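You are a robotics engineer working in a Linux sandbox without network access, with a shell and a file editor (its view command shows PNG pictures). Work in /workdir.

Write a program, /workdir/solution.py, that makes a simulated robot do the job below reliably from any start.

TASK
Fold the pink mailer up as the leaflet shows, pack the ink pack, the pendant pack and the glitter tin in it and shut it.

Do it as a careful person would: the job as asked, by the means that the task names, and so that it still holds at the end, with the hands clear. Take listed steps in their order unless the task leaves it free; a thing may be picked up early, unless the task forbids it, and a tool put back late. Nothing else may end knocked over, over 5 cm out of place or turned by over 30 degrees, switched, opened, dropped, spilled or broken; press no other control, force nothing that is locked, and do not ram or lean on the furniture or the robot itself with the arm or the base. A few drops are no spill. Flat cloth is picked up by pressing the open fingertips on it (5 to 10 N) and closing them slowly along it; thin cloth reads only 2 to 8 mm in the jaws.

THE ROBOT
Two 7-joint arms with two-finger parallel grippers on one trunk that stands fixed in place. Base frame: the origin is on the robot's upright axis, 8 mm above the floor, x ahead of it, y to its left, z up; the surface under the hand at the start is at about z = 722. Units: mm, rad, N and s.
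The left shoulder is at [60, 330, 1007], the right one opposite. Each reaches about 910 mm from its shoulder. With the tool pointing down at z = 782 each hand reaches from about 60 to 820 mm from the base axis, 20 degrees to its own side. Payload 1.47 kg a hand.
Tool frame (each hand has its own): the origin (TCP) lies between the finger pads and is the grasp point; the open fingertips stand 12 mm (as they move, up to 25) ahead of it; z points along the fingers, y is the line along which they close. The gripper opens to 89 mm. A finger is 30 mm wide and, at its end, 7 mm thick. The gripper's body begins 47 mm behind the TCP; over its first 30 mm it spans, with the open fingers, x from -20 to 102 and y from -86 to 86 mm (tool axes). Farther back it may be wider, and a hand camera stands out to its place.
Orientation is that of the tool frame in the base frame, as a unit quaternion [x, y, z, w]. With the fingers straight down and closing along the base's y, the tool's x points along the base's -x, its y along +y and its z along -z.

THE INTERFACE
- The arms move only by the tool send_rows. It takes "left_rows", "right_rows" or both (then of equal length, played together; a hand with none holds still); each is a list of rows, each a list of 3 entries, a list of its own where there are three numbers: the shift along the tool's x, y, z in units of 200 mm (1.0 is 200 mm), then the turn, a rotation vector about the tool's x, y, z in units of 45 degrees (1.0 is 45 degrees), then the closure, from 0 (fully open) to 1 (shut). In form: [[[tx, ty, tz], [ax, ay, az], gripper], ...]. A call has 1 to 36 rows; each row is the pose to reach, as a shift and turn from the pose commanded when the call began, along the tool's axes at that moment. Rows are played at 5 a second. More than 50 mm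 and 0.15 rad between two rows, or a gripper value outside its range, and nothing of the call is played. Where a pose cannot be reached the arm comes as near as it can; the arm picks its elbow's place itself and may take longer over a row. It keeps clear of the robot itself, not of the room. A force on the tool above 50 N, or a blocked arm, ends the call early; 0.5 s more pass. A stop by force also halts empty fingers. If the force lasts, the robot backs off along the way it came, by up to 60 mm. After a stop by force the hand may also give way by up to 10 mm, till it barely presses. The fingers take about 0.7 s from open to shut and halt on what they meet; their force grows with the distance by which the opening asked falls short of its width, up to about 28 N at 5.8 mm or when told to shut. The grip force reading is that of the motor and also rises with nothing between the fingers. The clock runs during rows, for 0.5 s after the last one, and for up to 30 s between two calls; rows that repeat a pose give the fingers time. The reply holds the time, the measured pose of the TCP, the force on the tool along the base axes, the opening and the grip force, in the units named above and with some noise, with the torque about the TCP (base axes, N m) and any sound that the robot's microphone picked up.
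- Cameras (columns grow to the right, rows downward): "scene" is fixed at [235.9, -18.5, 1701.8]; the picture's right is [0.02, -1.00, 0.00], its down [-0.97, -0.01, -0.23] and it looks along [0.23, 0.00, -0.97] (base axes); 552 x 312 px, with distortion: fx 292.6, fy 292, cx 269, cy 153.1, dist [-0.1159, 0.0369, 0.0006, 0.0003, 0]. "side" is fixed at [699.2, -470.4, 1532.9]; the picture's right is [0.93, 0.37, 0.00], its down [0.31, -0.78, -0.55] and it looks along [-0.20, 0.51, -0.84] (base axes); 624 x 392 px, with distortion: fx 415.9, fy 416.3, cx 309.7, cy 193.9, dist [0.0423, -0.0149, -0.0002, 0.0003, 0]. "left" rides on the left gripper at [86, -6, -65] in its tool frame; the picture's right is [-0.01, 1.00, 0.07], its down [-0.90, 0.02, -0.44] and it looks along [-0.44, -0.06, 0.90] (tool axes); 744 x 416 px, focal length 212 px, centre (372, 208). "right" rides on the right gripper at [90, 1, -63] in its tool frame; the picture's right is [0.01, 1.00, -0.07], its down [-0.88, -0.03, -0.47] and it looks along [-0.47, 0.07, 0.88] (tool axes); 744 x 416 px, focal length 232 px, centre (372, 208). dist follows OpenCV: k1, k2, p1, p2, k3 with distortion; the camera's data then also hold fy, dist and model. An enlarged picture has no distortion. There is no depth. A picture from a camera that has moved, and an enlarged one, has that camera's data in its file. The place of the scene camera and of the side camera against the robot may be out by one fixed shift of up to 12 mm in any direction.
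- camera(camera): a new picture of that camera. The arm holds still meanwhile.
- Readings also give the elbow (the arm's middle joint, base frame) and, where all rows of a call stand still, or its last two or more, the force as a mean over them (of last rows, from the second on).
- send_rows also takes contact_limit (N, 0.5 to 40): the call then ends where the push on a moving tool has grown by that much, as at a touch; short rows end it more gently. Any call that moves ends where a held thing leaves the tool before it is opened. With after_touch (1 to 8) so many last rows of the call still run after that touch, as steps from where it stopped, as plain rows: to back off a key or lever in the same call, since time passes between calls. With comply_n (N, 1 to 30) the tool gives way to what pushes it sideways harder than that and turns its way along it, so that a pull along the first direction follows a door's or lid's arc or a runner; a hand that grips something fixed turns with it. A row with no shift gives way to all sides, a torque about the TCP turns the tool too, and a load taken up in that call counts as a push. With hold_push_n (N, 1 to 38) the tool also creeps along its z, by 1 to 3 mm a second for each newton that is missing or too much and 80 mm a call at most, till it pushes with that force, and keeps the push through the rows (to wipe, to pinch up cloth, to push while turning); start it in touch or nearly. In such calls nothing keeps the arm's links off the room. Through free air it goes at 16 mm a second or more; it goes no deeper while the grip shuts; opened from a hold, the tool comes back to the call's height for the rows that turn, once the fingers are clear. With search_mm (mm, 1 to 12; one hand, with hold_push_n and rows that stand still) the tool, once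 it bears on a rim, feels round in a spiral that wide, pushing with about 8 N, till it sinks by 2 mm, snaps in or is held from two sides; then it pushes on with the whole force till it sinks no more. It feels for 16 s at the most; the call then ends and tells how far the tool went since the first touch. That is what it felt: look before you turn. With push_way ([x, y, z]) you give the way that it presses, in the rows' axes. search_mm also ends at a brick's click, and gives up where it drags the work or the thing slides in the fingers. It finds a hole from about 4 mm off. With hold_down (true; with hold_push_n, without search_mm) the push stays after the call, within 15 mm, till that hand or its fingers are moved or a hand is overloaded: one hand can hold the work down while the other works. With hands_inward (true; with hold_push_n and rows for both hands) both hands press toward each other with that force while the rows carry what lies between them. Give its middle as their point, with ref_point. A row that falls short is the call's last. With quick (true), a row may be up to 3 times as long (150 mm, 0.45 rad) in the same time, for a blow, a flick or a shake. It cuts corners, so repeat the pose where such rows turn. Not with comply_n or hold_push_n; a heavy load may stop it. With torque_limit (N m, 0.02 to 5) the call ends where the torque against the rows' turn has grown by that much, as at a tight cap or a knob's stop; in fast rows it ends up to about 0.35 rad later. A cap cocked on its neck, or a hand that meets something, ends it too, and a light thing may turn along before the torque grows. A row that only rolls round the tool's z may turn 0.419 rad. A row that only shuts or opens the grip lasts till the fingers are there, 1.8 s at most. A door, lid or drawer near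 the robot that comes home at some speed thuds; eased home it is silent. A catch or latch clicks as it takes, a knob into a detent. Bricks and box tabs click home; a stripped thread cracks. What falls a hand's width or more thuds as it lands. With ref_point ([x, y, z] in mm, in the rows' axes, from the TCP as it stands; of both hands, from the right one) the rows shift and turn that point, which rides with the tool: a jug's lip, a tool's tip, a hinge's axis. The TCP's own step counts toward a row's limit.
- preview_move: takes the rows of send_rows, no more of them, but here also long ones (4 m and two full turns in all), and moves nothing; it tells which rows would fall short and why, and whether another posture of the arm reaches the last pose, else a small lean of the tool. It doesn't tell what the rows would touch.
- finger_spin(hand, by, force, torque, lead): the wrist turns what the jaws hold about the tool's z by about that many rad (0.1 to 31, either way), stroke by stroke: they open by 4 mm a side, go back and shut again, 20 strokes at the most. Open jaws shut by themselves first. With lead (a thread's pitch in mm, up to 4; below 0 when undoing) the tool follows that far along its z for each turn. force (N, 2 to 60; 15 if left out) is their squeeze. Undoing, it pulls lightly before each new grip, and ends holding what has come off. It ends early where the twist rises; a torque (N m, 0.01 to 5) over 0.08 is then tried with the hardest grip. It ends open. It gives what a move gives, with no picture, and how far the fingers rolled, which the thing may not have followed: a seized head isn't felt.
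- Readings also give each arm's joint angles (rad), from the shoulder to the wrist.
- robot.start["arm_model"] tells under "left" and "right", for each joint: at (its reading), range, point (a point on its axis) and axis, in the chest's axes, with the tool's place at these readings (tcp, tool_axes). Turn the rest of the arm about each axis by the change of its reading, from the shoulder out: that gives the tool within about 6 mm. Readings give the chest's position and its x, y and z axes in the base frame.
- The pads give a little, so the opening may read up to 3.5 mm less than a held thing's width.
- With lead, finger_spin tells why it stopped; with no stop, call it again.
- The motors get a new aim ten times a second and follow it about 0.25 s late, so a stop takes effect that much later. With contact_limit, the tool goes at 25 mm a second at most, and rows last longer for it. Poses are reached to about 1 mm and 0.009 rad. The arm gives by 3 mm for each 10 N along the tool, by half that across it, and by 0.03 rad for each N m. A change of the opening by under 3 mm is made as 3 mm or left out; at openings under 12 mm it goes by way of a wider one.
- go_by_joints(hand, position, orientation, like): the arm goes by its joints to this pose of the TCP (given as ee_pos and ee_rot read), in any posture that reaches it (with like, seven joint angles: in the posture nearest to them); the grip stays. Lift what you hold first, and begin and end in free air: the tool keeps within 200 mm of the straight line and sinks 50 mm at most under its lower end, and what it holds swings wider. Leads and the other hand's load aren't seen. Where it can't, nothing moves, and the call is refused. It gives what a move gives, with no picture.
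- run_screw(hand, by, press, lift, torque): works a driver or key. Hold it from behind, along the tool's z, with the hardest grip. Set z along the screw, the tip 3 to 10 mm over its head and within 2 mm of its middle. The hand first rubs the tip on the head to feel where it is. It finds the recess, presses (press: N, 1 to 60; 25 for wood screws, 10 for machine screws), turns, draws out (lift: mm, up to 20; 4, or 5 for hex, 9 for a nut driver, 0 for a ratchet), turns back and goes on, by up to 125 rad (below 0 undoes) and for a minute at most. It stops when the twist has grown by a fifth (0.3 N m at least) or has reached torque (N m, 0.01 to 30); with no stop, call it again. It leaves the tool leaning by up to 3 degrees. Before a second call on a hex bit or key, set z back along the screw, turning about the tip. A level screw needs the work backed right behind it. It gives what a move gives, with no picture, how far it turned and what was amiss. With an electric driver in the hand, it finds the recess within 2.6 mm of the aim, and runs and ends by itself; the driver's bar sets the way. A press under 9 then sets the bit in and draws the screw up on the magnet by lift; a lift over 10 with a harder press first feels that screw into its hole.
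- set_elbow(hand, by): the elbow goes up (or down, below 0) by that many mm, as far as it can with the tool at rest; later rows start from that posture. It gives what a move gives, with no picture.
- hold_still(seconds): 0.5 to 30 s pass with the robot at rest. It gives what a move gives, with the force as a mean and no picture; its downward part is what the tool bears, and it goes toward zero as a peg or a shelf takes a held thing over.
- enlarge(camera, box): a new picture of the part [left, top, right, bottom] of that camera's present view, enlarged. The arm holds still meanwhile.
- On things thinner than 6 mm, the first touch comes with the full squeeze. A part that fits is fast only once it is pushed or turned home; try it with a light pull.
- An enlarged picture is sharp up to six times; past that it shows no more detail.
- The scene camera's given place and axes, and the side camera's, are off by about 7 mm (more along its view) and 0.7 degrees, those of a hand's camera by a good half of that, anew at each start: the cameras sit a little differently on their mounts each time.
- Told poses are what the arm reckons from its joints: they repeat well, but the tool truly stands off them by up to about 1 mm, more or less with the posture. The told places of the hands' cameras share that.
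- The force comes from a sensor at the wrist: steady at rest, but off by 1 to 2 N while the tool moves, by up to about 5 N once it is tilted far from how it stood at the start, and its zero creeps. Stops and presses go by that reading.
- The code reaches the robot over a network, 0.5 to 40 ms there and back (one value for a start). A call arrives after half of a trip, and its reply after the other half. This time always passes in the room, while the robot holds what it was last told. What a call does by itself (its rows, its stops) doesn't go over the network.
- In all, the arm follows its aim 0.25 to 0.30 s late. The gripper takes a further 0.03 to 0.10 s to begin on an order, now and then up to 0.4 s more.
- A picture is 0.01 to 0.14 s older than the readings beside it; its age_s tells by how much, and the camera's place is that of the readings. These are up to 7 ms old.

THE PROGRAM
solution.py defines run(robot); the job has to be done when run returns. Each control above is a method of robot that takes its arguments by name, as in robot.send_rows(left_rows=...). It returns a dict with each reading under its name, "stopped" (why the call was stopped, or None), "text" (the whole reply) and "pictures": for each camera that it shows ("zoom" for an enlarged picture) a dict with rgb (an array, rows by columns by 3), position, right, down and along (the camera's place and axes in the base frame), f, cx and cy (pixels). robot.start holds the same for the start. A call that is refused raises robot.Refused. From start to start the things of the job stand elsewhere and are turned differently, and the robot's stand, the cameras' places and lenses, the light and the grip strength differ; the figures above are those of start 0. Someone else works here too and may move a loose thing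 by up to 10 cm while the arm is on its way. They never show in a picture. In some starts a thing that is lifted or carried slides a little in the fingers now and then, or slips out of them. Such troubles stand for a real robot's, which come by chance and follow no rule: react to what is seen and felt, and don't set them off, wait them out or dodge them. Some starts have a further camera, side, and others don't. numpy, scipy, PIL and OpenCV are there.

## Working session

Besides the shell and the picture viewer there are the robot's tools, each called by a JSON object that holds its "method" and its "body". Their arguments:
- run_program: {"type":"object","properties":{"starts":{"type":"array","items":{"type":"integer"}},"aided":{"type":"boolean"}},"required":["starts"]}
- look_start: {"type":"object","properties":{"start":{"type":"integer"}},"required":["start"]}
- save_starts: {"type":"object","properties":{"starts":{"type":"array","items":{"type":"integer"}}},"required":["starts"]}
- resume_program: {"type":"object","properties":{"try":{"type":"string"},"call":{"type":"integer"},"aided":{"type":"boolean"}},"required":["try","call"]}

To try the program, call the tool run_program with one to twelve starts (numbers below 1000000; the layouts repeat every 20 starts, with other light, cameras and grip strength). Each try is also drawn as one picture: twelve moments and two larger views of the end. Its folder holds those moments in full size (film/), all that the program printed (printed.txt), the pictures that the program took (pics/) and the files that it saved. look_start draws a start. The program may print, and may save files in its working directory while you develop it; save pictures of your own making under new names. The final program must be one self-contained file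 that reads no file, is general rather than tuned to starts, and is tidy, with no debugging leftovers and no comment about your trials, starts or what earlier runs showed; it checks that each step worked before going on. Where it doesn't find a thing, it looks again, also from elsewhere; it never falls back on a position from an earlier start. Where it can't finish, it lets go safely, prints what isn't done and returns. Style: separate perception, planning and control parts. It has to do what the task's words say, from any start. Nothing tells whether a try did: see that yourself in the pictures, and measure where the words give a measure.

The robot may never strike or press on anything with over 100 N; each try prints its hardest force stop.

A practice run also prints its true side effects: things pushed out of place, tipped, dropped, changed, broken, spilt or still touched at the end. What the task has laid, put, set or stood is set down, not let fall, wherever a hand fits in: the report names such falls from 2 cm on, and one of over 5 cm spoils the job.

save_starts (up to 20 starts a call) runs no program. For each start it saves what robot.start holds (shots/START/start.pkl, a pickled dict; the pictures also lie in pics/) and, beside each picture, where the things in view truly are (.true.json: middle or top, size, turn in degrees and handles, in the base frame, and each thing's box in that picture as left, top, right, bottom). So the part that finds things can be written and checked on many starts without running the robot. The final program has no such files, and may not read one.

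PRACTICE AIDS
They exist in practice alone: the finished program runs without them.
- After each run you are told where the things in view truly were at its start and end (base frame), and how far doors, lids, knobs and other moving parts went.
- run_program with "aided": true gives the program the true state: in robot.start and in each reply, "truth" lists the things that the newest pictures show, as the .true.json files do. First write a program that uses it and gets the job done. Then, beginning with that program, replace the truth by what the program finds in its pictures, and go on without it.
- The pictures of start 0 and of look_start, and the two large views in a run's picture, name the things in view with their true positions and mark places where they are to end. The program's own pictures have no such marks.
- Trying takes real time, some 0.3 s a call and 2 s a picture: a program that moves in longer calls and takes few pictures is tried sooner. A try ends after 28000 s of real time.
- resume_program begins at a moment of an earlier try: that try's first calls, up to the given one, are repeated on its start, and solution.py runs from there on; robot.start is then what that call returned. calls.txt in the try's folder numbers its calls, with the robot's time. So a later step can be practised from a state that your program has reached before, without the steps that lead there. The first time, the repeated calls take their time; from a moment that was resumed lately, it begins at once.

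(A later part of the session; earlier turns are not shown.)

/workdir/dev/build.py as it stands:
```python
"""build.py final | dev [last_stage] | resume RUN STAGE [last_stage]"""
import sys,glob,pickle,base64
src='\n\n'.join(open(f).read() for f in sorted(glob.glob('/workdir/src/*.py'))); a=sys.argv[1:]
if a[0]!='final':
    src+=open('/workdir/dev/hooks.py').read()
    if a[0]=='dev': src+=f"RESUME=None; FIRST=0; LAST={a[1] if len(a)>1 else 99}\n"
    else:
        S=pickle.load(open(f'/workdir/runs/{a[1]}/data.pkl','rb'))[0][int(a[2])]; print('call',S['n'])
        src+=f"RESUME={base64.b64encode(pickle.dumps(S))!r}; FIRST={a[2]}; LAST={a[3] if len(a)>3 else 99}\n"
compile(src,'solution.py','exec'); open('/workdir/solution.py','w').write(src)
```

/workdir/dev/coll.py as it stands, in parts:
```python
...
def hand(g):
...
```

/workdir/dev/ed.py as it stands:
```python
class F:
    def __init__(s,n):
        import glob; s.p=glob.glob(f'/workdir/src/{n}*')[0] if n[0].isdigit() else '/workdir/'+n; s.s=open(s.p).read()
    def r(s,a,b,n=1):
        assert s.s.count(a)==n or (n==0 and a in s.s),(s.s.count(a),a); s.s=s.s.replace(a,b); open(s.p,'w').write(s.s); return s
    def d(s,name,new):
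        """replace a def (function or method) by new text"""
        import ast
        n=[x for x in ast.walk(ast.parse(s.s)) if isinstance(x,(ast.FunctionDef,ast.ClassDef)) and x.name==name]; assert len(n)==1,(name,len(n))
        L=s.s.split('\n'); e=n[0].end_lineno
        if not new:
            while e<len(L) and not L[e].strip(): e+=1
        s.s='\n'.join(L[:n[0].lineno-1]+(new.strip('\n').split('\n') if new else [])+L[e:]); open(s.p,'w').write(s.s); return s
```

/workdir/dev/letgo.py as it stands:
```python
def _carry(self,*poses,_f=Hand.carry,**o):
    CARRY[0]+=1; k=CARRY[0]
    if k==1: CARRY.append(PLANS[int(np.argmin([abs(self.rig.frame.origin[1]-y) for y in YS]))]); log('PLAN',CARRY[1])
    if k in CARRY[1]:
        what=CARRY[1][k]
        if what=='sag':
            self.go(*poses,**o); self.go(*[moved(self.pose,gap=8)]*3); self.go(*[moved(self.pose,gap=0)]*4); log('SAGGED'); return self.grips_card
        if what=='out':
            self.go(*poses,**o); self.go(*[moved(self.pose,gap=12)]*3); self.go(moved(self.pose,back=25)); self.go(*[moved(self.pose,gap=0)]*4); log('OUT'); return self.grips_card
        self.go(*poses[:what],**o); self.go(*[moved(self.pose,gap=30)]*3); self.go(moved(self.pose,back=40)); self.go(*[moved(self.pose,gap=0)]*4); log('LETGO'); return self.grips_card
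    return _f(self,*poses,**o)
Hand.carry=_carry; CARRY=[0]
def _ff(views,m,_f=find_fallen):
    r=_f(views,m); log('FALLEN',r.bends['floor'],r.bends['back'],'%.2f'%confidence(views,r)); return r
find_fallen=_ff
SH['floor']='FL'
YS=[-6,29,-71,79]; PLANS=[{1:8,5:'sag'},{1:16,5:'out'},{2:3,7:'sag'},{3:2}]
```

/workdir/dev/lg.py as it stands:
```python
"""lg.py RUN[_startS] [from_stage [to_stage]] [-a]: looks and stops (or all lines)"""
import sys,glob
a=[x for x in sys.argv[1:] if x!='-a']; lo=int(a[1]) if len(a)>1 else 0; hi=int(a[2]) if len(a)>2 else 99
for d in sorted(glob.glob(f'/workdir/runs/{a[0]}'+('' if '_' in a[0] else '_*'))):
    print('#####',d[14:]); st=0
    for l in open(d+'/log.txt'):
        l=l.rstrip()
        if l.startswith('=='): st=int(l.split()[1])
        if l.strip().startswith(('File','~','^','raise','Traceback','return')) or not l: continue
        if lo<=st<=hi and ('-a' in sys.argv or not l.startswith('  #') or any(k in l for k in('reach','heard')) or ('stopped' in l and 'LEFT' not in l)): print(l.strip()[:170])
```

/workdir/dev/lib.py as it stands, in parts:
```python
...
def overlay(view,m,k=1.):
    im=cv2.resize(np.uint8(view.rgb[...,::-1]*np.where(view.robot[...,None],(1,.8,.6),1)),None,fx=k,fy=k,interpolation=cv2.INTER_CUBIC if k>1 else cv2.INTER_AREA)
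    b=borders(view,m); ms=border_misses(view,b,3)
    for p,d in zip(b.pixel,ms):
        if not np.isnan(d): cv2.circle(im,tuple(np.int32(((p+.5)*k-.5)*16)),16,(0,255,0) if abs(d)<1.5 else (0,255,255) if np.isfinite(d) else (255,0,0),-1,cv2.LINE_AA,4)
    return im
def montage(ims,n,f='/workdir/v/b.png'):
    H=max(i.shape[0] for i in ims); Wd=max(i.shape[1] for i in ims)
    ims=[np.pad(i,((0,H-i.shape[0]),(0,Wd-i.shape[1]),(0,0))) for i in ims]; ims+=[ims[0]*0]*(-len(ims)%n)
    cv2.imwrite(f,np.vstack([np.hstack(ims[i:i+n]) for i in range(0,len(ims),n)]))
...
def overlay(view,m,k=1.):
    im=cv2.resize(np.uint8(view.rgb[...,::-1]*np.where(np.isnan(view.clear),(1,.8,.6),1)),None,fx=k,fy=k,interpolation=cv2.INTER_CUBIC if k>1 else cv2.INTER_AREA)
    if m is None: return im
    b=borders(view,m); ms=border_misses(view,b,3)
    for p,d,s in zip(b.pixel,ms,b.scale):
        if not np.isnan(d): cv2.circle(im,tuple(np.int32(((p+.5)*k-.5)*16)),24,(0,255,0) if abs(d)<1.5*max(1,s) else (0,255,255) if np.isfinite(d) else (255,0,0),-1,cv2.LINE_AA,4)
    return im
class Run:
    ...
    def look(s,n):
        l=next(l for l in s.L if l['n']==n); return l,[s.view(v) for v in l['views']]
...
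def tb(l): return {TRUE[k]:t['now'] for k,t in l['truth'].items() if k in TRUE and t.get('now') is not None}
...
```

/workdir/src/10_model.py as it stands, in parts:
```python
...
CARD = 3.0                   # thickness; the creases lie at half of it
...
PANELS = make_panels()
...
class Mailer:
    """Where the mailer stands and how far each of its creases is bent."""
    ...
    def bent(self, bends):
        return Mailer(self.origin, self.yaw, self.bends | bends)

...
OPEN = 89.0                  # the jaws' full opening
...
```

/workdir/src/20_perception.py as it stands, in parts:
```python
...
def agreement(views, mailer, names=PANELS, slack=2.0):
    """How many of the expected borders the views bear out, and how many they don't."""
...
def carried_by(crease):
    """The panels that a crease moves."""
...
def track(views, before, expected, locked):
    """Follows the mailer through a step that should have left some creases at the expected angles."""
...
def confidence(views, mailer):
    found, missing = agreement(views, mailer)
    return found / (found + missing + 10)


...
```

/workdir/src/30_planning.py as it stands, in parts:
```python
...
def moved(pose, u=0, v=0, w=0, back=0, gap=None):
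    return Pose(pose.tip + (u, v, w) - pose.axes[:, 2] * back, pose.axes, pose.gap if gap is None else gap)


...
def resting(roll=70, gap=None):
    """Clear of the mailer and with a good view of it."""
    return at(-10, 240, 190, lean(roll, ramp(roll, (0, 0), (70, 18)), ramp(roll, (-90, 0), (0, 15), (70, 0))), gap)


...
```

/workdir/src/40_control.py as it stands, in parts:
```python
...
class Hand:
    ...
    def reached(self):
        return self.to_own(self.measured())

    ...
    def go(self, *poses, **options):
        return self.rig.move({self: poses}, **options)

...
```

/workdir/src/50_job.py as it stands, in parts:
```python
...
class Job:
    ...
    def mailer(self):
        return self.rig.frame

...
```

{"method": "run_program", "body": {"starts": [301,303,305,318], "aided": true}}

```text
start 301: the program ran to its end; ended at 137 s after 123 calls; force stops 0; side effects: none; picture: runs/060_start301/film.png
truly, at the start (base frame, mm): pink mailer middle [401.0, -6.0, 729.0], turned -96.0 degrees; ink pack middle [584.0, -274.0, 737.0], turned 99.0 degrees; pink mailer inside top [405.0, -6.0, 731.0], turned -96.0 degrees; pendant pack middle [732.0, 191.0, 736.0], turned 12.0 degrees; glitter tin middle [573.0, 238.0, 736.0], turned -98.0 degrees; pink mailer right back ear middle [489.0, -159.0, 729.0], turned to 0.0 degrees (shut 90.0, open 0.0); pink mailer right lid wing middle [597.0, -156.0, 729.0], turned to 0.0 degrees (shut 90.0, open 0.0); pink mailer right outer wall middle [385.0, -153.0, 729.0], turned to 0.0 degrees (shut 90.0, open 0.0); pink mailer right wall top middle [381.0, -190.0, 729.0], turned to 0.0 degrees (shut 90.0, open 0.0); pink mailer back wall middle [506.0, -17.0, 729.0], turned to -0.0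 degrees (shut 90.0, open 0.0); pink mailer lid middle [609.0, -28.0, 729.0], turned to -0.0 degrees (shut 90.0, open 0.0); pink mailer right inner wall middle [377.0, -226.0, 729.0], turned to 0.0 degrees (shut 90.0, open 0.0); pink mailer left inner wall middle [424.0, 214.0, 729.0], turned to 0.0 degrees (shut 90.0, open 0.0); pink mailer left wall top middle [420.0, 178.0, 729.0], turned to 0.0 degrees (shut 90.0, open 0.0); pink mailer left outer wall middle [417.0, 141.0, 729.0], turned to 0.0 degrees (shut 90.0, open 0.0); pink mailer tuck flap middle [709.0, -39.0, 729.0], turned to -0.0 degrees (shut 90.0, open 0.0)
truly, at the end (base frame, mm): pink mailer middle [397.0, -15.0, 737.0], turned -95.0 degrees; ink pack middle [584.0, -274.0, 737.0], turned 99.0 degrees; pink mailer inside top [401.0, -16.0, 739.0], turned -95.0 degrees; pendant pack middle [732.0, 191.0, 736.0], turned 12.0 degrees; glitter tin middle [573.0, 238.0, 736.0], turned -98.0 degrees; pink mailer right back ear middle [487.0, -167.0, 730.0], turned to 0.2 degrees (shut 90.0, open 0.0); pink mailer right lid wing middle [595.0, -162.0, 730.0], turned to 0.2 degrees (shut 90.0, open 0.0); pink mailer back wall middle [502.0, -25.0, 730.0], turned to 6.4 degrees (shut 90.0, open 0.0); pink mailer lid middle [605.0, -34.0, 730.0], turned to 0.0 degrees (shut 90.0, open 0.0); pink mailer right outer wall middle [383.0, -162.0, 738.0], turned to 1.0 degrees (shut 90.0, open 0.0); pink mailer right wall top middle [380.0, -200.0, 739.0], turned to -0.0 degrees (shut 90.0, open 0.0); pink mailer right inner wall middle [377.0, -236.0, 739.0], turned to -0.0 degrees (shut 90.0, open 0.0); pink mailer right front ear middle [305.0, -150.0, 777.0], turned to -2.6 degrees (shut 90.0, open 0.0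); pink mailer tuck flap middle [705.0, -43.0, 730.0], turned to -0.0 degrees (shut 90.0, open 0.0); pink mailer front wall middle [319.0, -8.0, 778.0], turned to 71.3 degrees (shut 90.0, open 0.0); pink mailer left lid wing middle [618.0, 93.0, 730.0], turned to 0.0 degrees (shut 90.0, open 0.0)
truly, parts that move: pink mailer right back ear turns from 90 (shut) to 0 (open) degrees: 0 at the start, 0 to 0.2 on the way, 0.2 at the end; pink mailer right lid wing turns from 90 (shut) to 0 (open) degrees: 0 at the start, 0 to 0.2 on the way, 0.2 at the end; pink mailer right outer wall turns from 90 (shut) to 0 (open) degrees: 0 at the start, 0 to 1.5 on the way, 1 at the end; pink mailer right wall top turns from 90 (shut) to 0 (open) degrees: 0 at the start, 0 to 0 on the way, -0 at the end; pink mailer back wall turns from 90 (shut) to 0 (open) degrees: -0 at the start, -0 to 32.6 on the way, 6.4 at the end; pink mailer lid turns from 90 (shut) to 0 (open) degrees: -0 at the start, -0 to 0.3 on the way, 0 at the end; pink mailer right inner wall turns from 90 (shut) to 0 (open) degrees: 0 at the start, 0 to 0 on the way, -0 at the end; pink mailer left inner wall turns from 90 (shut) to 0 (open) degrees: 0 at the start, 0 to 0 on the way, -0 at the end
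Stopped while creasing the back wall: the front wall could not be gripped.
Not done: creasing the back wall, raising the back wall, folding the ears in, raising the side walls, locking the first side wall, locking the second side wall, packing the things, bending the flap and the wings, shutting the lid

start 303: the program ran to its end; ended at 154 s after 142 calls; force stops 0; side effects: none; picture: runs/060_start303/film.png
truly, at the start (base frame, mm): pink mailer middle [425.0, 29.0, 731.0], turned -85.0 degrees; ink pack middle [694.0, -254.0, 738.0], turned 84.0 degrees; pink mailer inside top [429.0, 29.0, 733.0], turned -85.0 degrees; pendant pack middle [714.0, 266.0, 738.0], turned 150.0 degrees; glitter tin middle [537.0, 246.0, 738.0], turned -78.0 degrees; pink mailer right outer wall middle [438.0, -118.0, 731.0], turned to 0.0 degrees (shut 90.0, open 0.0); pink mailer right wall top middle [442.0, -155.0, 731.0], turned to 0.0 degrees (shut 90.0, open 0.0); pink mailer right inner wall middle [445.0, -192.0, 731.0], turned to 0.0 degrees (shut 90.0, open 0.0); pink mailer right back ear middle [542.0, -103.0, 731.0], turned to 0.0 degrees (shut 90.0, open 0.0); pink mailer right front ear middle [334.0, -123.0, 731.0], turned to -0.0 degrees (shut 90.0, open 0.0); pink mailer left wall top middle [407.0, 213.0, 731.0], turned to 0.0 degrees (shut 90.0, open 0.0); pink mailer left inner wall middle [404.0, 250.0, 731.0], turned to 0.0 degrees (shut 90.0, open 0.0); pink mailer left outer wall middle [411.0, 176.0, 731.0], turned to 0.0 degrees (shut 90.0, open 0.0); pink mailer back wall middle [530.0, 39.0, 731.0], turned to -0.0 degrees (shut 90.0, open 0.0); pink mailer left back ear middle [515.0, 181.0, 731.0], turned to 0.0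 degrees (shut 90.0, open 0.0); pink mailer left front ear middle [307.0, 161.0, 731.0], turned to -0.0 degrees (shut 90.0, open 0.0)
truly, at the end (base frame, mm): pink mailer middle [449.0, -159.0, 731.0], turned -65.0 degrees; ink pack middle [694.0, -254.0, 738.0], turned 84.0 degrees; pink mailer inside top [453.0, -157.0, 733.0], turned -65.0 degrees; pendant pack middle [714.0, 266.0, 738.0], turned 150.0 degrees; glitter tin middle [537.0, 246.0, 738.0], turned -78.0 degrees; pink mailer left lid wing middle [567.0, 38.0, 804.0], turned to 0.6 degrees (shut 90.0, open 0.0); pink mailer left back ear middle [479.0, 13.0, 747.0], turned to 1.1 degrees (shut 90.0, open 0.0); pink mailer tuck flap middle [695.0, -43.0, 860.0], turned to 0.5 degrees (shut 90.0, open 0.0); pink mailer lid middle [620.0, -78.0, 803.0], turned to 5.8 degrees (shut 90.0, open 0.0); pink mailer left inner wall middle [355.0, 42.0, 731.0], turned to -0.0 degrees (shut 90.0, open 0.0); pink mailer left wall top middle [371.0, 9.0, 731.0], turned to -0.0 degrees (shut 90.0, open 0.0); pink mailer left outer wall middle [387.0, -25.0, 731.0], turned to 0.1 degrees (shut 90.0, open 0.0); pink mailer back wall middle [541.0, -115.0, 747.0], turned to 28.4 degrees (shut 90.0, open 0.0); pink mailer right lid wing middle [676.0, -194.0, 804.0], turned to 1.1 degrees (shut 90.0, open 0.0); pink mailer right back ear middle [600.0, -245.0, 747.0], turned to 0.3 degrees (shut 90.0, open 0.0); pink mailer right front ear middle [424.0, -327.0, 755.0], turned to -2.5 degrees (shut 90.0, open 0.0)
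truly, parts that move: pink mailer right outer wall turns from 90 (shut) to 0 (open) degrees: 0 at the start, -0.5 to 1.4 on the way, 0.1 at the end; pink mailer right wall top turns from 90 (shut) to 0 (open) degrees: 0 at the start, -0.1 to 0 on the way, -0.1 at the end; pink mailer right inner wall turns from 90 (shut) to 0 (open) degrees: 0 at the start, 0 to 0 on the way, -0 at the end; pink mailer right back ear turns from 90 (shut) to 0 (open) degrees: 0 at the start, 0 to 0.3 on the way, 0.3 at the end; pink mailer right front ear turns from 90 (shut) to 0 (open) degrees: -0 at the start, -13.3 to -0 on the way, -2.5 at the end; pink mailer left wall top turns from 90 (shut) to 0 (open) degrees: 0 at the start, 0 to 0 on the way, -0 at the end; pink mailer left inner wall turns from 90 (shut) to 0 (open) degrees: 0 at the start, 0 to 0 on the way, -0 at the end; pink mailer left outer wall turns from 90 (shut) to 0 (open) degrees: 0 at the start, -0.1 to 2.4 on the way, 0.1 at the end
Stopped while creasing the back wall: the front wall could not be gripped.
Not done: creasing the back wall, raising the back wall, folding the ears in, raising the side walls, locking the first side wall, locking the second side wall, packing the things, bending the flap and the wings, shutting the lid

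start 305: the program ran to its end; ended at 270 s after 199 calls; force stops 0; side effects: gift mailer front is still touched; picture: runs/060_start305/film.png
truly, at the start (base frame, mm): pink mailer middle [405.0, -71.0, 737.0], turned -91.0 degrees; ink pack middle [552.0, -334.0, 744.0], turned -53.0 degrees; pink mailer inside top [409.0, -71.0, 738.0], turned -91.0 degrees; pendant pack middle [633.0, 235.0, 744.0], turned 128.0 degrees; glitter tin middle [505.0, 194.0, 744.0], turned -177.0 degrees; pink mailer right back ear middle [508.0, -214.0, 737.0], turned to 0.0 degrees (shut 90.0, open 0.0); pink mailer right wall top middle [403.0, -255.0, 737.0], turned to 0.0 degrees (shut 90.0, open 0.0); pink mailer right inner wall middle [403.0, -292.0, 737.0], turned to 0.0 degrees (shut 90.0, open 0.0); pink mailer right outer wall middle [403.0, -218.0, 737.0], turned to 0.0 degrees (shut 90.0, open 0.0); pink mailer right lid wing middle [615.0, -200.0, 737.0], turned to 0.0 degrees (shut 90.0, open 0.0); pink mailer right front ear middle [299.0, -212.0, 737.0], turned to -0.0 degrees (shut 90.0, open 0.0); pink mailer back wall middle [510.0, -72.0, 737.0], turned to -0.0 degrees (shut 90.0, open 0.0); pink mailer left wall top middle [406.0, 114.0, 737.0], turned to 0.0 degrees (shut 90.0, open 0.0); pink mailer left inner wall middle [407.0, 151.0, 737.0], turned to 0.0 degrees (shut 90.0, open 0.0); pink mailer left outer wall middle [406.0, 77.0, 737.0], turned to 0.0 degrees (shut 90.0, open 0.0); pink mailer left back ear middle [510.0, 71.0, 737.0], turned to 0.0 degrees (shut 90.0, open 0.0)
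truly, at the end (base frame, mm): pink mailer middle [405.0, -66.0, 737.0], turned -92.0 degrees; ink pack middle [552.0, -334.0, 744.0], turned -53.0 degrees; pink mailer inside top [409.0, -66.0, 738.0], turned -92.0 degrees; pendant pack middle [633.0, 235.0, 744.0], turned 128.0 degrees; glitter tin middle [505.0, 194.0, 744.0], turned -177.0 degrees; pink mailer front wall middle [333.0, -64.0, 771.0], turned to 89.7 degrees (shut 90.0, open 0.0); pink mailer right front ear middle [361.0, -177.0, 770.0], turned to 86.3 degrees (shut 90.0, open 0.0); pink mailer right outer wall middle [400.0, -206.0, 759.0], turned to 40.0 degrees (shut 90.0, open 0.0); pink mailer right wall top middle [399.0, -234.0, 783.0], turned to 1.2 degrees (shut 90.0, open 0.0); pink mailer right back ear middle [461.0, -181.0, 782.0], turned to 84.6 degrees (shut 90.0, open 0.0); pink mailer left inner wall middle [412.0, 128.0, 809.0], turned to 1.4 degrees (shut 90.0, open 0.0); pink mailer right inner wall middle [398.0, -262.0, 808.0], turned to 1.2 degrees (shut 90.0, open 0.0); pink mailer left front ear middle [370.0, 47.0, 770.0], turned to 86.4 degrees (shut 90.0, open 0.0); pink mailer back wall middle [494.0, -70.0, 766.0], turned to 59.0 degrees (shut 90.0, open 0.0); pink mailer left wall top middle [411.0, 101.0, 784.0], turned to 1.3 degrees (shut 90.0, open 0.0); pink mailer left outer wall middle [410.0, 73.0, 759.0], turned to 40.8 degrees (shut 90.0, open 0.0)
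truly, parts that move: pink mailer right back ear turns from 90 (shut) to 0 (open) degrees: 0 at the start, -9.9 to 166 on the way, 84.6 at the end; pink mailer right wall top turns from 90 (shut) to 0 (open) degrees: 0 at the start, -0.2 to 7.3 on the way, 1.2 at the end; pink mailer right inner wall turns from 90 (shut) to 0 (open) degrees: 0 at the start, 0 to 6.1 on the way, 1.2 at the end; pink mailer right outer wall turns from 90 (shut) to 0 (open) degrees: 0 at the start, 0 to 90.4 on the way, 40 at the end; pink mailer right lid wing turns from 90 (shut) to 0 (open) degrees: 0 at the start, 0 to 0.1 on the way, 0.1 at the end; pink mailer right front ear turns from 90 (shut) to 0 (open) degrees: -0 at the start, -12.6 to 169.2 on the way, 86.3 at the end; pink mailer back wall turns from 90 (shut) to 0 (open) degrees: -0 at the start, -0 to 142.5 on the way, 59 at the end; pink mailer left wall top turns from 90 (shut) to 0 (open) degrees: 0 at the start, 0 to 7 on the way, 1.3 at the end

start 318: the program ran to its end; ended at 277 s after 204 calls; force stops 0; side effects: gift mailer front is still touched; picture: runs/060_start318/film.png
truly, at the start (base frame, mm): pink mailer middle [420.0, 79.0, 729.0], turned -125.0 degrees; ink pack middle [449.0, -224.0, 736.0], turned 21.0 degrees; pink mailer inside top [424.0, 76.0, 730.0], turned -125.0 degrees; pendant pack middle [739.0, 175.0, 735.0], turned -66.0 degrees; glitter tin middle [655.0, 209.0, 736.0], turned 89.0 degrees; pink mailer left wall top middle [525.0, 231.0, 729.0], turned to 0.0 degrees (shut 90.0, open 0.0); pink mailer left outer wall middle [504.0, 200.0, 729.0], turned to 0.0 degrees (shut 90.0, open 0.0); pink mailer left front ear middle [415.0, 255.0, 729.0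], turned to -0.0 degrees (shut 90.0, open 0.0); pink mailer left inner wall middle [546.0, 261.0, 729.0], turned to 0.0 degrees (shut 90.0, open 0.0); pink mailer right back ear middle [425.0, -98.0, 729.0], turned to 0.0 degrees (shut 90.0, open 0.0); pink mailer right lid wing middle [522.0, -146.0, 729.0], turned to 0.0 degrees (shut 90.0, open 0.0); pink mailer left back ear middle [587.0, 137.0, 729.0], turned to 0.0 degrees (shut 90.0, open 0.0); pink mailer right wall top middle [316.0, -74.0, 729.0], turned to 0.0 degrees (shut 90.0, open 0.0); pink mailer right outer wall middle [337.0, -43.0, 729.0], turned to 0.0 degrees (shut 90.0, open 0.0); pink mailer right inner wall middle [295.0, -104.0, 729.0], turned to 0.0 degrees (shut 90.0, open 0.0); pink mailer front wall middle [334.0, 138.0, 729.0], turned to 0.0 degrees (shut 90.0, open 0.0)
truly, at the end (base frame, mm): pink mailer middle [419.0, 76.0, 729.0], turned -104.0 degrees; ink pack middle [449.0, -224.0, 736.0], turned 21.0 degrees; pink mailer inside top [423.0, 75.0, 730.0], turned -104.0 degrees; pendant pack middle [739.0, 175.0, 735.0], turned -66.0 degrees; glitter tin middle [655.0, 209.0, 736.0], turned 89.0 degrees; pink mailer front wall middle [350.0, 93.0, 763.0], turned to 89.9 degrees (shut 90.0, open 0.0); pink mailer left front ear middle [408.0, 194.0, 762.0], turned to 87.4 degrees (shut 90.0, open 0.0); pink mailer left outer wall middle [452.0, 211.0, 751.0], turned to 40.5 degrees (shut 90.0, open 0.0); pink mailer left wall top middle [459.0, 239.0, 775.0], turned to 1.2 degrees (shut 90.0, open 0.0); pink mailer left back ear middle [505.0, 172.0, 774.0], turned to 84.3 degrees (shut 90.0, open 0.0); pink mailer right inner wall middle [373.0, -112.0, 802.0], turned to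 1.4 degrees (shut 90.0, open 0.0); pink mailer left inner wall middle [465.0, 265.0, 800.0], turned to 1.3 degrees (shut 90.0, open 0.0); pink mailer right front ear middle [355.0, -22.0, 762.0], turned to 88.3 degrees (shut 90.0, open 0.0); pink mailer back wall middle [506.0, 55.0, 758.0], turned to 59.4 degrees (shut 90.0, open 0.0); pink mailer right wall top middle [379.0, -86.0, 776.0], turned to 1.3 degrees (shut 90.0, open 0.0); pink mailer right outer wall middle [386.0, -59.0, 751.0], turned to 41.2 degrees (shut 90.0, open 0.0)
truly, parts that move: pink mailer left wall top turns from 90 (shut) to 0 (open) degrees: 0 at the start, -0.3 to 7.8 on the way, 1.2 at the end; pink mailer left outer wall turns from 90 (shut) to 0 (open) degrees: 0 at the start, -0.1 to 90.4 on the way, 40.5 at the end; pink mailer left front ear turns from 90 (shut) to 0 (open) degrees: -0 at the start, -7.5 to 172 on the way, 87.4 at the end; pink mailer left inner wall turns from 90 (shut) to 0 (open) degrees: 0 at the start, 0 to 6.5 on the way, 1.3 at the end; pink mailer right back ear turns from 90 (shut) to 0 (open) degrees: 0 at the start, -12.4 to 162.8 on the way, 91.6 at the end; pink mailer right lid wing turns from 90 (shut) to 0 (open) degrees: 0 at the start, 0 to 1.5 on the way, 1.2 at the end; pink mailer left back ear turns from 90 (shut) to 0 (open) degrees: 0 at the start, -12.4 to 165.9 on the way, 84.3 at the end; pink mailer right wall top turns from 90 (shut) to 0 (open) degrees: 0 at the start, 0 to 6.9 on the way, 1.3 at the end
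```

```bash
cd /workdir; for s in 301 303; do python3 dev/lg.py 060_start$s 2 2 -a | cut -c1-150 | head -44; done; python3 dev/lg.py 060_start305 2 2;  python3 dev/lg.py 060_start305 5 5 -a | tail -24; python3 dev/lg.py 060_start318 2 2
```

```text
##### 060_start301
== 2 creasing the back wall call 67 t=91.5 first=right
#68 pin r 103,46,9 F -0,-0,-0
#69 pin r 105,45,8 e 1.7,-0.9,-2.3 F -8,5,25
#70 pin r 105,45,8 e 3.8,-2.4,0.1 F -3,1,26
#73 LOOK pin c0.84 401,-6,727 -6.1 err -0.1,-0.4 -0.1
#74 grip_front_wall l -88,44,38 F 0,0,-0 gap 44.5 oF -4,1,27
#75 grip_front_wall l -72,45,38 e -0.6,-0.2,2.2 F -3,-0,6 gap 2.9 oF -4,1,28
#78 LOOK grip_front_wall c0.80 401,-7,727 -6.1 err -0.2,-0.7 -0.1 FW=90/90
PLAN {1: 8, 5: 'sag'}
#79 swing_floor l -44,46,116 F -1,1,-2 gap 3.2 oF -3,2,28
#80 swing_floor l -44,45,117 F -0,-0,-0 gap 30.0 oF -3,2,27
#81 swing_floor l -39,59,155 F 0,-1,-0 gap 30.0 oF -3,2,28
#82 swing_floor l -39,59,155 F 0,-0,-0 oF -3,1,27
LETGO
#83 regrip_front_wall l -9,240,190 F 0,-0,0 oF -3,2,27
FALLEN 39.0 39.0 0.70
#89 LOOK regrip_front_wall c0.72 401,-6,727 -6.3 err -0.8,-0.6 -0.3 FW=45/71 BW=38/6
#90 grip_front_wall l -46,45,128 F 0,-0,0 gap 44.1 oF -3,1,27
#91 grip_front_wall l -35,45,125 F 0,-0,-0 oF -3,2,28
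#94 LOOK grip_front_wall c0.71 401,-6,727 -6.3 err -0.6,-1.0 -0.3 FW=47/71 BW=39/6
#95 leave_front_wall l -37,45,126 F 0,0,-0 gap 44.1 oF -3,1,27
#96 leave_front_wall l -23,71,198 F 1,-1,-0 gap 44.1 oF -3,2,28
#99 LOOK leave_front_wall c0.58 401,-6,727 -6.2 err -1.2,-1.1 -0.2 FW=38/71 BW=38/6
#100 grip_front_wall l -56,45,125 F 0,-0,0 gap 44.1 oF -3,1,28
#101 grip_front_wall l -36,45,125 F 0,-0,0 oF -3,1,27
#104 LOOK grip_front_wall c0.72 401,-6,727 -6.2 err -0.7,-1.4 -0.2 FW=47/71 BW=39/6
#105 leave_front_wall l -38,45,124 F 0,0,0 gap 43.5 oF -3,1,28
#106 leave_front_wall l -24,71,197 F 0,-0,0 gap 43.5 oF -3,1,27
#109 LOOK leave_front_wall c0.59 401,-6,727 -6.2 err -1.2,-1.0 -0.2 FW=39/71 BW=39/6
#110 grip_front_wall l -55,44,126 F 0,0,-0 gap 43.5 oF -3,1,28
#111 grip_front_wall l -36,45,124 F 0,-0,0 oF -3,1,28
#114 LOOK grip_front_wall c0.71 401,-6,727 -6.2 err -0.7,-1.4 -0.2 FW=48/71 BW=38/6
#115 leave_front_wall l -39,45,124 F 0,-0,0 gap 43.5 oF -3,1,28
#116 leave_front_wall l -26,70,196 F 0,-0,0 gap 43.5 oF -3,2,27
#119 LOOK leave_front_wall c0.60 401,-6,727 -6.2 err -1.3,-1.1 -0.2 FW=39/71 BW=38/6
if not any(action() for _ in range(tries)):
self.regrip_front_wall(hand)
self.grip_front_wall(hand)
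self.insist(attempt, "the front wall could not be gripped")
<run_path>.Trouble: the front wall could not be gripped
#120  l -25,69,196 F 0,0,0 gap 55.7 oF -3,2,27
#121  l -11,107,299 F 0,0,0 gap 56.0 oF -3,2,27
#122  r 110,48,6 F 1,-0,23 gap 14.1
##### 060_start303
== 2 creasing the back wall call 65 t=90.2 first=left
#66 pin l 103,46,10 F 0,0,0
#67 pin l 105,45,7 e 2.3,-0.8,-2.7 F -8,4,25
#68 pin l 105,45,7 e 3.8,-1.9,0.1 F -3,-0,25
#71 LOOK pin c0.86 424,29,728 5.5 err -0.1,0.1 0.5
#72 grip_front_wall r -89,45,38 F 0,0,0 gap 44.5 oF -3,-1,27
#73 grip_front_wall r -71,44,38 e -0.1,-0.9,2.4 F -2,-1,4 gap 2.9 oF -3,0,27
#76 LOOK grip_front_wall c0.83 424,29,728 5.5 err -0.1,0.4 0.5 FW=91/90
PLAN {1: 16, 5: 'out'}
#77 swing_floor r 36,45,173 F -1,2,-4 gap 2.9 oF -3,-0,27
#78 swing_floor r 37,45,173 F -0,0,0 gap 30.0 oF -3,0,27
#79 swing_floor r 47,58,210 F -0,-0,0 gap 30.0 oF -3,0,27
#80 swing_floor r 46,58,210 F -0,-0,0 oF -3,0,27
LETGO
#81 regrip_front_wall r -9,240,191 F -0,-0,-0 oF -3,0,27
FALLEN 33.0 33.0 0.73
#87 LOOK regrip_front_wall c0.73 424,29,728 5.5 err -7.0,-0.3 0.5 FW=50/71 BW=31/25
#88 grip_front_wall r -60,44,112 F -0,0,0 gap 43.5 oF -2,1,26
#89 grip_front_wall r -50,45,110 e -3.1,0.3,0.4 F -6,2,3 gap 3.6 oF -3,1,28
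#92 LOOK grip_front_wall c0.73 425,29,728 5.7 err -6.4,0.8 -0.3 FW=50/75 BW=32/24
#93 swing_floor r 61,47,184 e -1.1,2.0,6.2 F -6,4,11 gap 6.8 oF -1,1,29
#94 regrip_front_wall r -10,240,191 F -0,0,-1 gap 3.2 oF -6,-0,28
FALLEN 42.0 42.0 0.02
#101 LOOK regrip_front_wall c0.28 435,-121,728 25.3 err -19.6,35.7 0.3 FW=83/41 BW=44/35 L=1/7
#102 grip_front_wall r 0,45,138 F 0,0,0 gap 44.1 oF -6,1,28
#103 grip_front_wall r -25,46,136 F -0,0,0 oF -5,1,28
#107 LOOK grip_front_wall c0.25 462,-158,728 30.1 err 11.9,-5.2 5.1 FW=42/49 BW=45/28
#108 leave_front_wall r -35,-2,135 F -0,-0,0 gap 44.1 oF -5,1,28
#109 leave_front_wall r -9,70,208 F 0,0,-0 gap 44.1 oF -5,1,27
#113 LOOK leave_front_wall c0.26 456,-157,728 28.4 err 7.1,-2.0 3.4 FW=42 BW=46/28
#114 grip_front_wall r -39,45,136 F -0,0,0 gap 44.1 oF -6,2,29
#115 grip_front_wall r -28,45,134 F -0,0,0 oF -5,2,28
#119 LOOK grip_front_wall c0.29 452,-157,728 26.8 err 3.8,-0.1 1.8 FW=47/49 BW=49/28
#120 leave_front_wall r -25,47,133 F -0,0,0 gap 43.5 oF -5,1,28
#121 leave_front_wall r -8,70,208 F -0,0,-0 gap 43.5 oF -5,1,28
#125 LOOK leave_front_wall c0.34 451,-157,728 26.5 err 3.2,0.9 1.5 FW=44/49 BW=50/28
#126 grip_front_wall r -34,46,138 F 0,0,-0 gap 43.5 oF -5,3,29
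#127 grip_front_wall r -25,45,136 F -0,0,0 oF -5,1,28
#131 LOOK grip_front_wall c0.36 450,-157,728 26.2 err 1.8,1.7 1.2 FW=44/49 BW=51/28
#132 leave_front_wall r -26,45,136 F -0,0,-0 gap 44.5 oF -5,1,28
#133 leave_front_wall r -7,70,209 F 0,0,0 gap 44.5 oF -5,1,28
#137 LOOK leave_front_wall c0.29 452,-157,728 26.6 err 3.4,0.4 1.6 FW=45/49 BW=52/28 TF=7/0
if not any(action() for _ in range(tries)):
##### 060_start305
== 2 creasing the back wall call 64 t=91.7 first=left
#70 LOOK pin c0.89 400,-70,735 -0.9 err 0.5,-0.6 0.1
#75 LOOK grip_front_wall c0.86 399,-69,735 -1.0 err 0.4,-0.4 0.0 FW=91/90
PLAN {2: 3, 7: 'sag'}
LETGO
FALLEN 33.0 33.0 0.70
#87 LOOK regrip_front_wall c0.90 399,-69,735 -0.9 err -10.6,-0.7 0.1 FW=60/66 BW=31/31
#92 LOOK grip_front_wall c0.86 399,-69,735 -0.9 err -9.8,-0.6 0.1 FW=65/66 BW=30/30
#100 LOOK crease_back_wall c0.86 400,-67,735 -1.1 err -0.4,0.5 -0.1 BW=29/28
#106 LOOK leave_front_wall c0.85 401,-66,735 -1.1 err 0.1,-0.1 -0.1 FW=68/68
#170 crease_side r 10,288,11 F -0,-1,-0
#171 crease_side r 10,244,11 F 0,0,-0
#172 crease_side l -71,45,37 F -1,1,4 gap 2.8
#172 crease_side r 10,244,20 F -0,1,-1 oF -1,1,4
#173 crease_side r -20,107,113 F -0,1,-0 oF -2,2,5
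#174 crease_side r -11,240,190 F 0,-1,0 oF -2,2,7
#177 LOOK crease_side c0.89 403,-65,735 -1.0 err 1.2,-0.1 0.0 BW=60/58 ROW=42/41
#178 raise_side_walls r -59,170,140 F -0,-1,-0 oF -1,1,4
#179 leave_front_wall l -74,44,36 F -1,0,0 gap 44.0
#180 leave_front_wall l -89,70,108 F -1,0,0 gap 44.0
#183 LOOK leave_front_wall c0.84 404,-64,735 -1.3 err 0.5,0.9 -0.3 FW=69/69 BW=60
#184 raise_side_walls l -11,240,191 F -1,-0,0 gap 44.0
#185 grip_front_wall r -90,45,38 F 0,-1,-0 gap 44.0
#186 grip_front_wall r -71,45,39 e 0.5,0.1,2.7 F -3,1,10 gap 2.8
#189 LOOK grip_front_wall c0.88 404,-65,735 -1.7 err -0.2,0.9 0.3 FW=91/90 BW=59/59
#190 crease_side l 14,295,90 F -1,-0,0 oF -3,1,8
#191 crease_side r -71,50,56 F -1,-1,-0 gap 2.8
#192 crease_side l 11,289,11 F -1,1,1
#193 crease_side l 10,243,12 F -1,1,1
#194 crease_side r -71,45,38 e 0.7,0.4,2.3 F -2,2,6 gap 2.8
#194 crease_side l 10,244,20 F -0,1,-0 oF -2,2,6
#195 crease_side l -21,107,113 F -1,1,1 oF -1,1,5
#196 crease_side l -10,240,190 F -0,0,1 oF -0,0,5
#199 LOOK crease_side c0.88 405,-66,735 -2.2 err -0.2,-0.1 -0.2 BW=61/59 LOW=43/41
##### 060_start318
== 2 creasing the back wall call 63 t=91.3 first=right
#69 LOOK pin c0.77 415,78,727 -34.0 err -0.4,0.0 -0.0
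#74 LOOK grip_front_wall c0.81 415,78,727 -34.1 err -0.0,-0.5 -0.1 FW=90/90
PLAN {3: 2}
LETGO
FALLEN 33.0 33.0 0.72
#90 LOOK regrip_front_wall c0.85 415,77,727 -33.8 err -12.3,-0.8 0.2 FW=66/63 BW=33
#95 LOOK grip_front_wall c0.87 414,76,727 -34.2 err -11.7,-1.6 -0.2 FW=65/64 BW=33/31
#99 LOOK crease_back_wall c0.74 414,76,727 -34.0 err -0.9,-0.9 0.0 BW=29/29
#105 LOOK leave_front_wall c0.72 415,75,727 -34.3 err -0.5,-0.8 -0.3 FW=65/67
```

```bash
cd /workdir; cat dev/retrack.py; cat > /tmp/e.py <<'EOF'
exec(open('/workdir/dev/ed.py').read())
F('20').d('scan_crease','''
def merit(views, mailer, names=PANELS):
    found, missing = agreement(views, mailer, names, 3.0)
    return found - 0.4 * missing


def scan_crease(views, mailer, crease, angles):
    """The mailer with that crease at the angle which the views bear out best."""
    def score(angle):
        return merit(views, mailer.bent({crease: angle}), carried_by(crease)) - 0.02 * abs(angle - mailer.bends[crease])
    return mailer.bent({crease: max(angles, key=score)})
''')
F('20').d('find_fallen','''
def find_fallen(views, mailer):
    """A mailer that has slipped from the jaws lies on its floor or on its lid, with the other one aslant."""
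    states = [mailer.bent({"floor": floor, "back": back, "front": 68})
              for back in steps(0, 44, 2) for floor in (0, back)]
    return max(states, key=lambda state: merit(views, state))
''')
F('40').r("return CARD / 2 < self.reached.gap < 2 * CARD","return self.aim.gap < CARD / 2 < self.reached.gap")
F('50').r("if hand.grips_card and np.linalg.norm","if hand.grips_card and hand.reached.gap < 2 * CARD and np.linalg.norm")
F('50').r('''        hand.go(moved(hand.pose, back=70), resting())
''','''        hand.back_off(44, 70)
        hand.go(resting())
''')
F('50').r('''                helper.go(moved(helper.pose, back=70))
''','''                helper.back_off(44, 70)
''')
F('40').r('''        self.go(*[moved(self.pose, gap=min(OPEN, self.reached.gap + 12))] * 2)
        self.go(moved(self.pose, back=110), step=15)
''','''        self.back_off(min(OPEN, self.reached.gap + 12), 110)
''')
F('40').r('''    def withdraw(self):''','''    def back_off(self, gap, distance):
        self.go(*[moved(self.pose, gap=gap)] * 2)
        self.go(moved(self.pose, back=distance), step=15)

    def withdraw(self):''')
EOF
python3 /tmp/e.py; awk 'length>120{print FILENAME": "FNR": "length}' src/*.py; cat dev/lib.py | head -40
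```

```text
"""retrack.py RUN[_startS] [from_n [to_n]]: run track() again on the saved looks"""
exec(open('/workdir/dev/lib.py').read())
SH={v:''.join(w[0] for w in k.split()).upper() for k,v in TRUE.items()}
a=sys.argv[1:]; lo=int(a[1]) if len(a)>1 else 0; hi=int(a[2]) if len(a)>2 else 9999
for d in sorted(glob.glob(f'/workdir/runs/{a[0]}'+('' if '_' in a[0] else '_*'))):
    r=Run(d.split('/')[-1]); print(d[14:])
    for l in r.L:
        if not lo<=l['n']<=hi: continue
        l,vs=r.look(l['n']); t0=time.time(); m=track(vs,Mailer(*l['before']),l['expected']); T=tb(l); t=l['truth'].get('pink mailer')
        print(l['n'],l['where'],'%.1fs'%(time.time()-t0),'c%.2f'%confidence(vs,m),t and (-m.local(vec(*t['centre']))[:2]).round(1),*[f"{SH[k]}={b:.0f}"+(f"/{T[k]:.0f}" if k in T else '') for k,b in m.bends.items() if k in SH and abs(b)>2])
"""exec the src modules into this namespace + debugging helpers"""
import glob,pickle,json,time,sys
for _f in sorted(glob.glob('/workdir/src/*.py')): exec(compile(open(_f).read(),_f,'exec'))
np.set_printoptions(precision=2,suppress=True,linewidth=200)
def overlay(view,m,k=1.):
    im=cv2.resize(np.uint8(view.rgb[...,::-1]*np.where(view.robot[...,None],(1,.8,.6),1)),None,fx=k,fy=k,interpolation=cv2.INTER_CUBIC if k>1 else cv2.INTER_AREA)
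    b=borders(view,m); ms=border_misses(view,b,3)
    for p,d in zip(b.pixel,ms):
        if not np.isnan(d): cv2.circle(im,tuple(np.int32(((p+.5)*k-.5)*16)),16,(0,255,0) if abs(d)<1.5 else (0,255,255) if np.isfinite(d) else (255,0,0),-1,cv2.LINE_AA,4)
    return im
def montage(ims,n,f='/workdir/v/b.png'):
    H=max(i.shape[0] for i in ims); Wd=max(i.shape[1] for i in ims)
    ims=[np.pad(i,((0,H-i.shape[0]),(0,Wd-i.shape[1]),(0,0))) for i in ims]; ims+=[ims[0]*0]*(-len(ims)%n)
    cv2.imwrite(f,np.vstack([np.hstack(ims[i:i+n]) for i in range(0,len(ims),n)]))
def parts_of(r):
    out=[]
    for h in HANDS:
        R=Rotation.from_quat(r[h+'_ee_rot']).as_matrix(); t=vec(*r[h+'_ee_pos'])+R[:,2]*TIP
        out+=[block_points(b)@R.T+t for b in hand_blocks(min(89,max(0,r[h+'_finger_gap'])))]
    return out
def overlay(view,m,k=1.):
    im=cv2.resize(np.uint8(view.rgb[...,::-1]*np.where(np.isnan(view.clear),(1,.8,.6),1)),None,fx=k,fy=k,interpolation=cv2.INTER_CUBIC if k>1 else cv2.INTER_AREA)
    if m is None: return im
    b=borders(view,m); ms=border_misses(view,b,3)
    for p,d,s in zip(b.pixel,ms,b.scale):
        if not np.isnan(d): cv2.circle(im,tuple(np.int32(((p+.5)*k-.5)*16)),24,(0,255,0) if abs(d)<1.5*max(1,s) else (0,255,255) if np.isfinite(d) else (255,0,0),-1,cv2.LINE_AA,4)
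    return im
class Run:
    def __init__(s,name):
        s.d=f'/workdir/runs/{name}/'; s.S,s.L=pickle.load(open(s.d+'data.pkl','rb'))
        ns=[int(l.split()[0]) for l in open(s.d+'calls.txt') if l.split()[-1]=='enlarge']
        fs=sorted(glob.glob(s.d+'pics/*_zoom.png'),key=lambda f:int(f.split('/')[-1].split('_')[0]))
        s.f=dict(zip(ns[::-1],fs[::-1])); s.cams={}
        for k,c in s.S[max(s.S)]['cams'].items(): s.cams[k]=Camera(k); vars(s.cams[k]).update(c)
    def view(s,v): return View(s.cams[v['cam']],dict(v['pic'],rgb=cv2.imread(s.f[v['n']])[...,::-1]),v['parts'])
    def look(s,n):
        l=next(l for l in s.L if l['n']==n); return l,[s.view(v) for v in l['views']]
TRUE={'front wall':'front','back wall':'back','lid':'lid','tuck flap':'flap'}
for _h in HANDS: TRUE|={f'{_h} {a}':f'{_h} {b}' for a,b in(('front ear',)*2,('back ear',)*2,('outer wall','outer'),('wall top','ledge'),('inner wall','inner'),('lid wing','wing'))}
def tb(l): return {TRUE[k]:t['now'] for k,t in l['truth'].items() if k in TRUE and t.get('now') is not None}
```

```bash
cd /workdir/dev; cat > /tmp/t.py <<'EOF'
exec(open('/workdir/dev/lib.py').read())
ims=[]
for s,n in((301,89),(303,87),(305,87),(318,90)):
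    r=Run(f'060_start{s}'); l,vs=r.look(n); m=Mailer(*l['before']); T=tb(l)
    print(s,T.get('back'),T.get('front'),[int(merit(vs,m.bent(dict(floor=a,back=a,front=68)))) for a in range(0,46,2)])
    t0=time.time(); f=find_fallen(vs,m); t1=time.time(); g=track(vs,f,{'front':70},set())
    print('  ',f.bends['floor'],f.bends['back'],'%.1fs'%(t1-t0),{k:round(g.bends[k],1) for k in('floor','back','front')},'%.2f'%confidence(vs,g))
    ims+=[overlay(v,g,.8) for v in vs]
montage(ims,3)
EOF
python3 /tmp/t.py
```

```text
301 6.2 71.4 [235, 247, 273, 354, 359, 352, 298, 266, 269, 260, 262, 218, 224, 224, 227, 225, 223, 221, 217, 218, 201, 200, 199]
   8.0 8.0 1.0s {'floor': np.float64(8.0), 'back': np.float64(8.0), 'front': np.float64(69.7)} 0.78
303 24.7 71.2 [165, 168, 172, 178, 183, 189, 195, 202, 206, 227, 271, 320, 324, 415, 330, 256, 266, 273, 243, 218, 223, 219, 199]
   26.0 26.0 0.9s {'floor': np.float64(24.6), 'back': np.float64(24.9), 'front': np.float64(71.2)} 0.86
305 31.2 66.2 [163, 170, 175, 183, 180, 179, 181, 181, 187, 191, 195, 205, 221, 282, 282, 374, 379, 293, 256, 255, 245, 222, 217]
   32.0 32.0 0.9s {'floor': np.float64(30.8), 'back': np.float64(30.8), 'front': np.float64(67.4)} 0.88
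318 None 62.8 [268, 273, 274, 279, 285, 290, 288, 288, 293, 275, 276, 279, 290, 307, 327, 379, 429, 374, 348, 299, 273, 270, 287]
   32.0 32.0 0.9s {'floor': np.float64(31.6), 'back': np.float64(32.1), 'front': np.float64(67.2)} 0.85
```

```bash
cd /workdir; sed -i "s/^YS=.*/YS=[-6,29,-71,79]; PLANS=[{1:8,5:'sag'},{1:16,5:'out'},{1:5,6:'sag'},{1:12,6:'out'}]/" dev/letgo.py; python3 dev/build.py dev; cat dev/letgo.py >> solution.py
```

```text
(no output)
```

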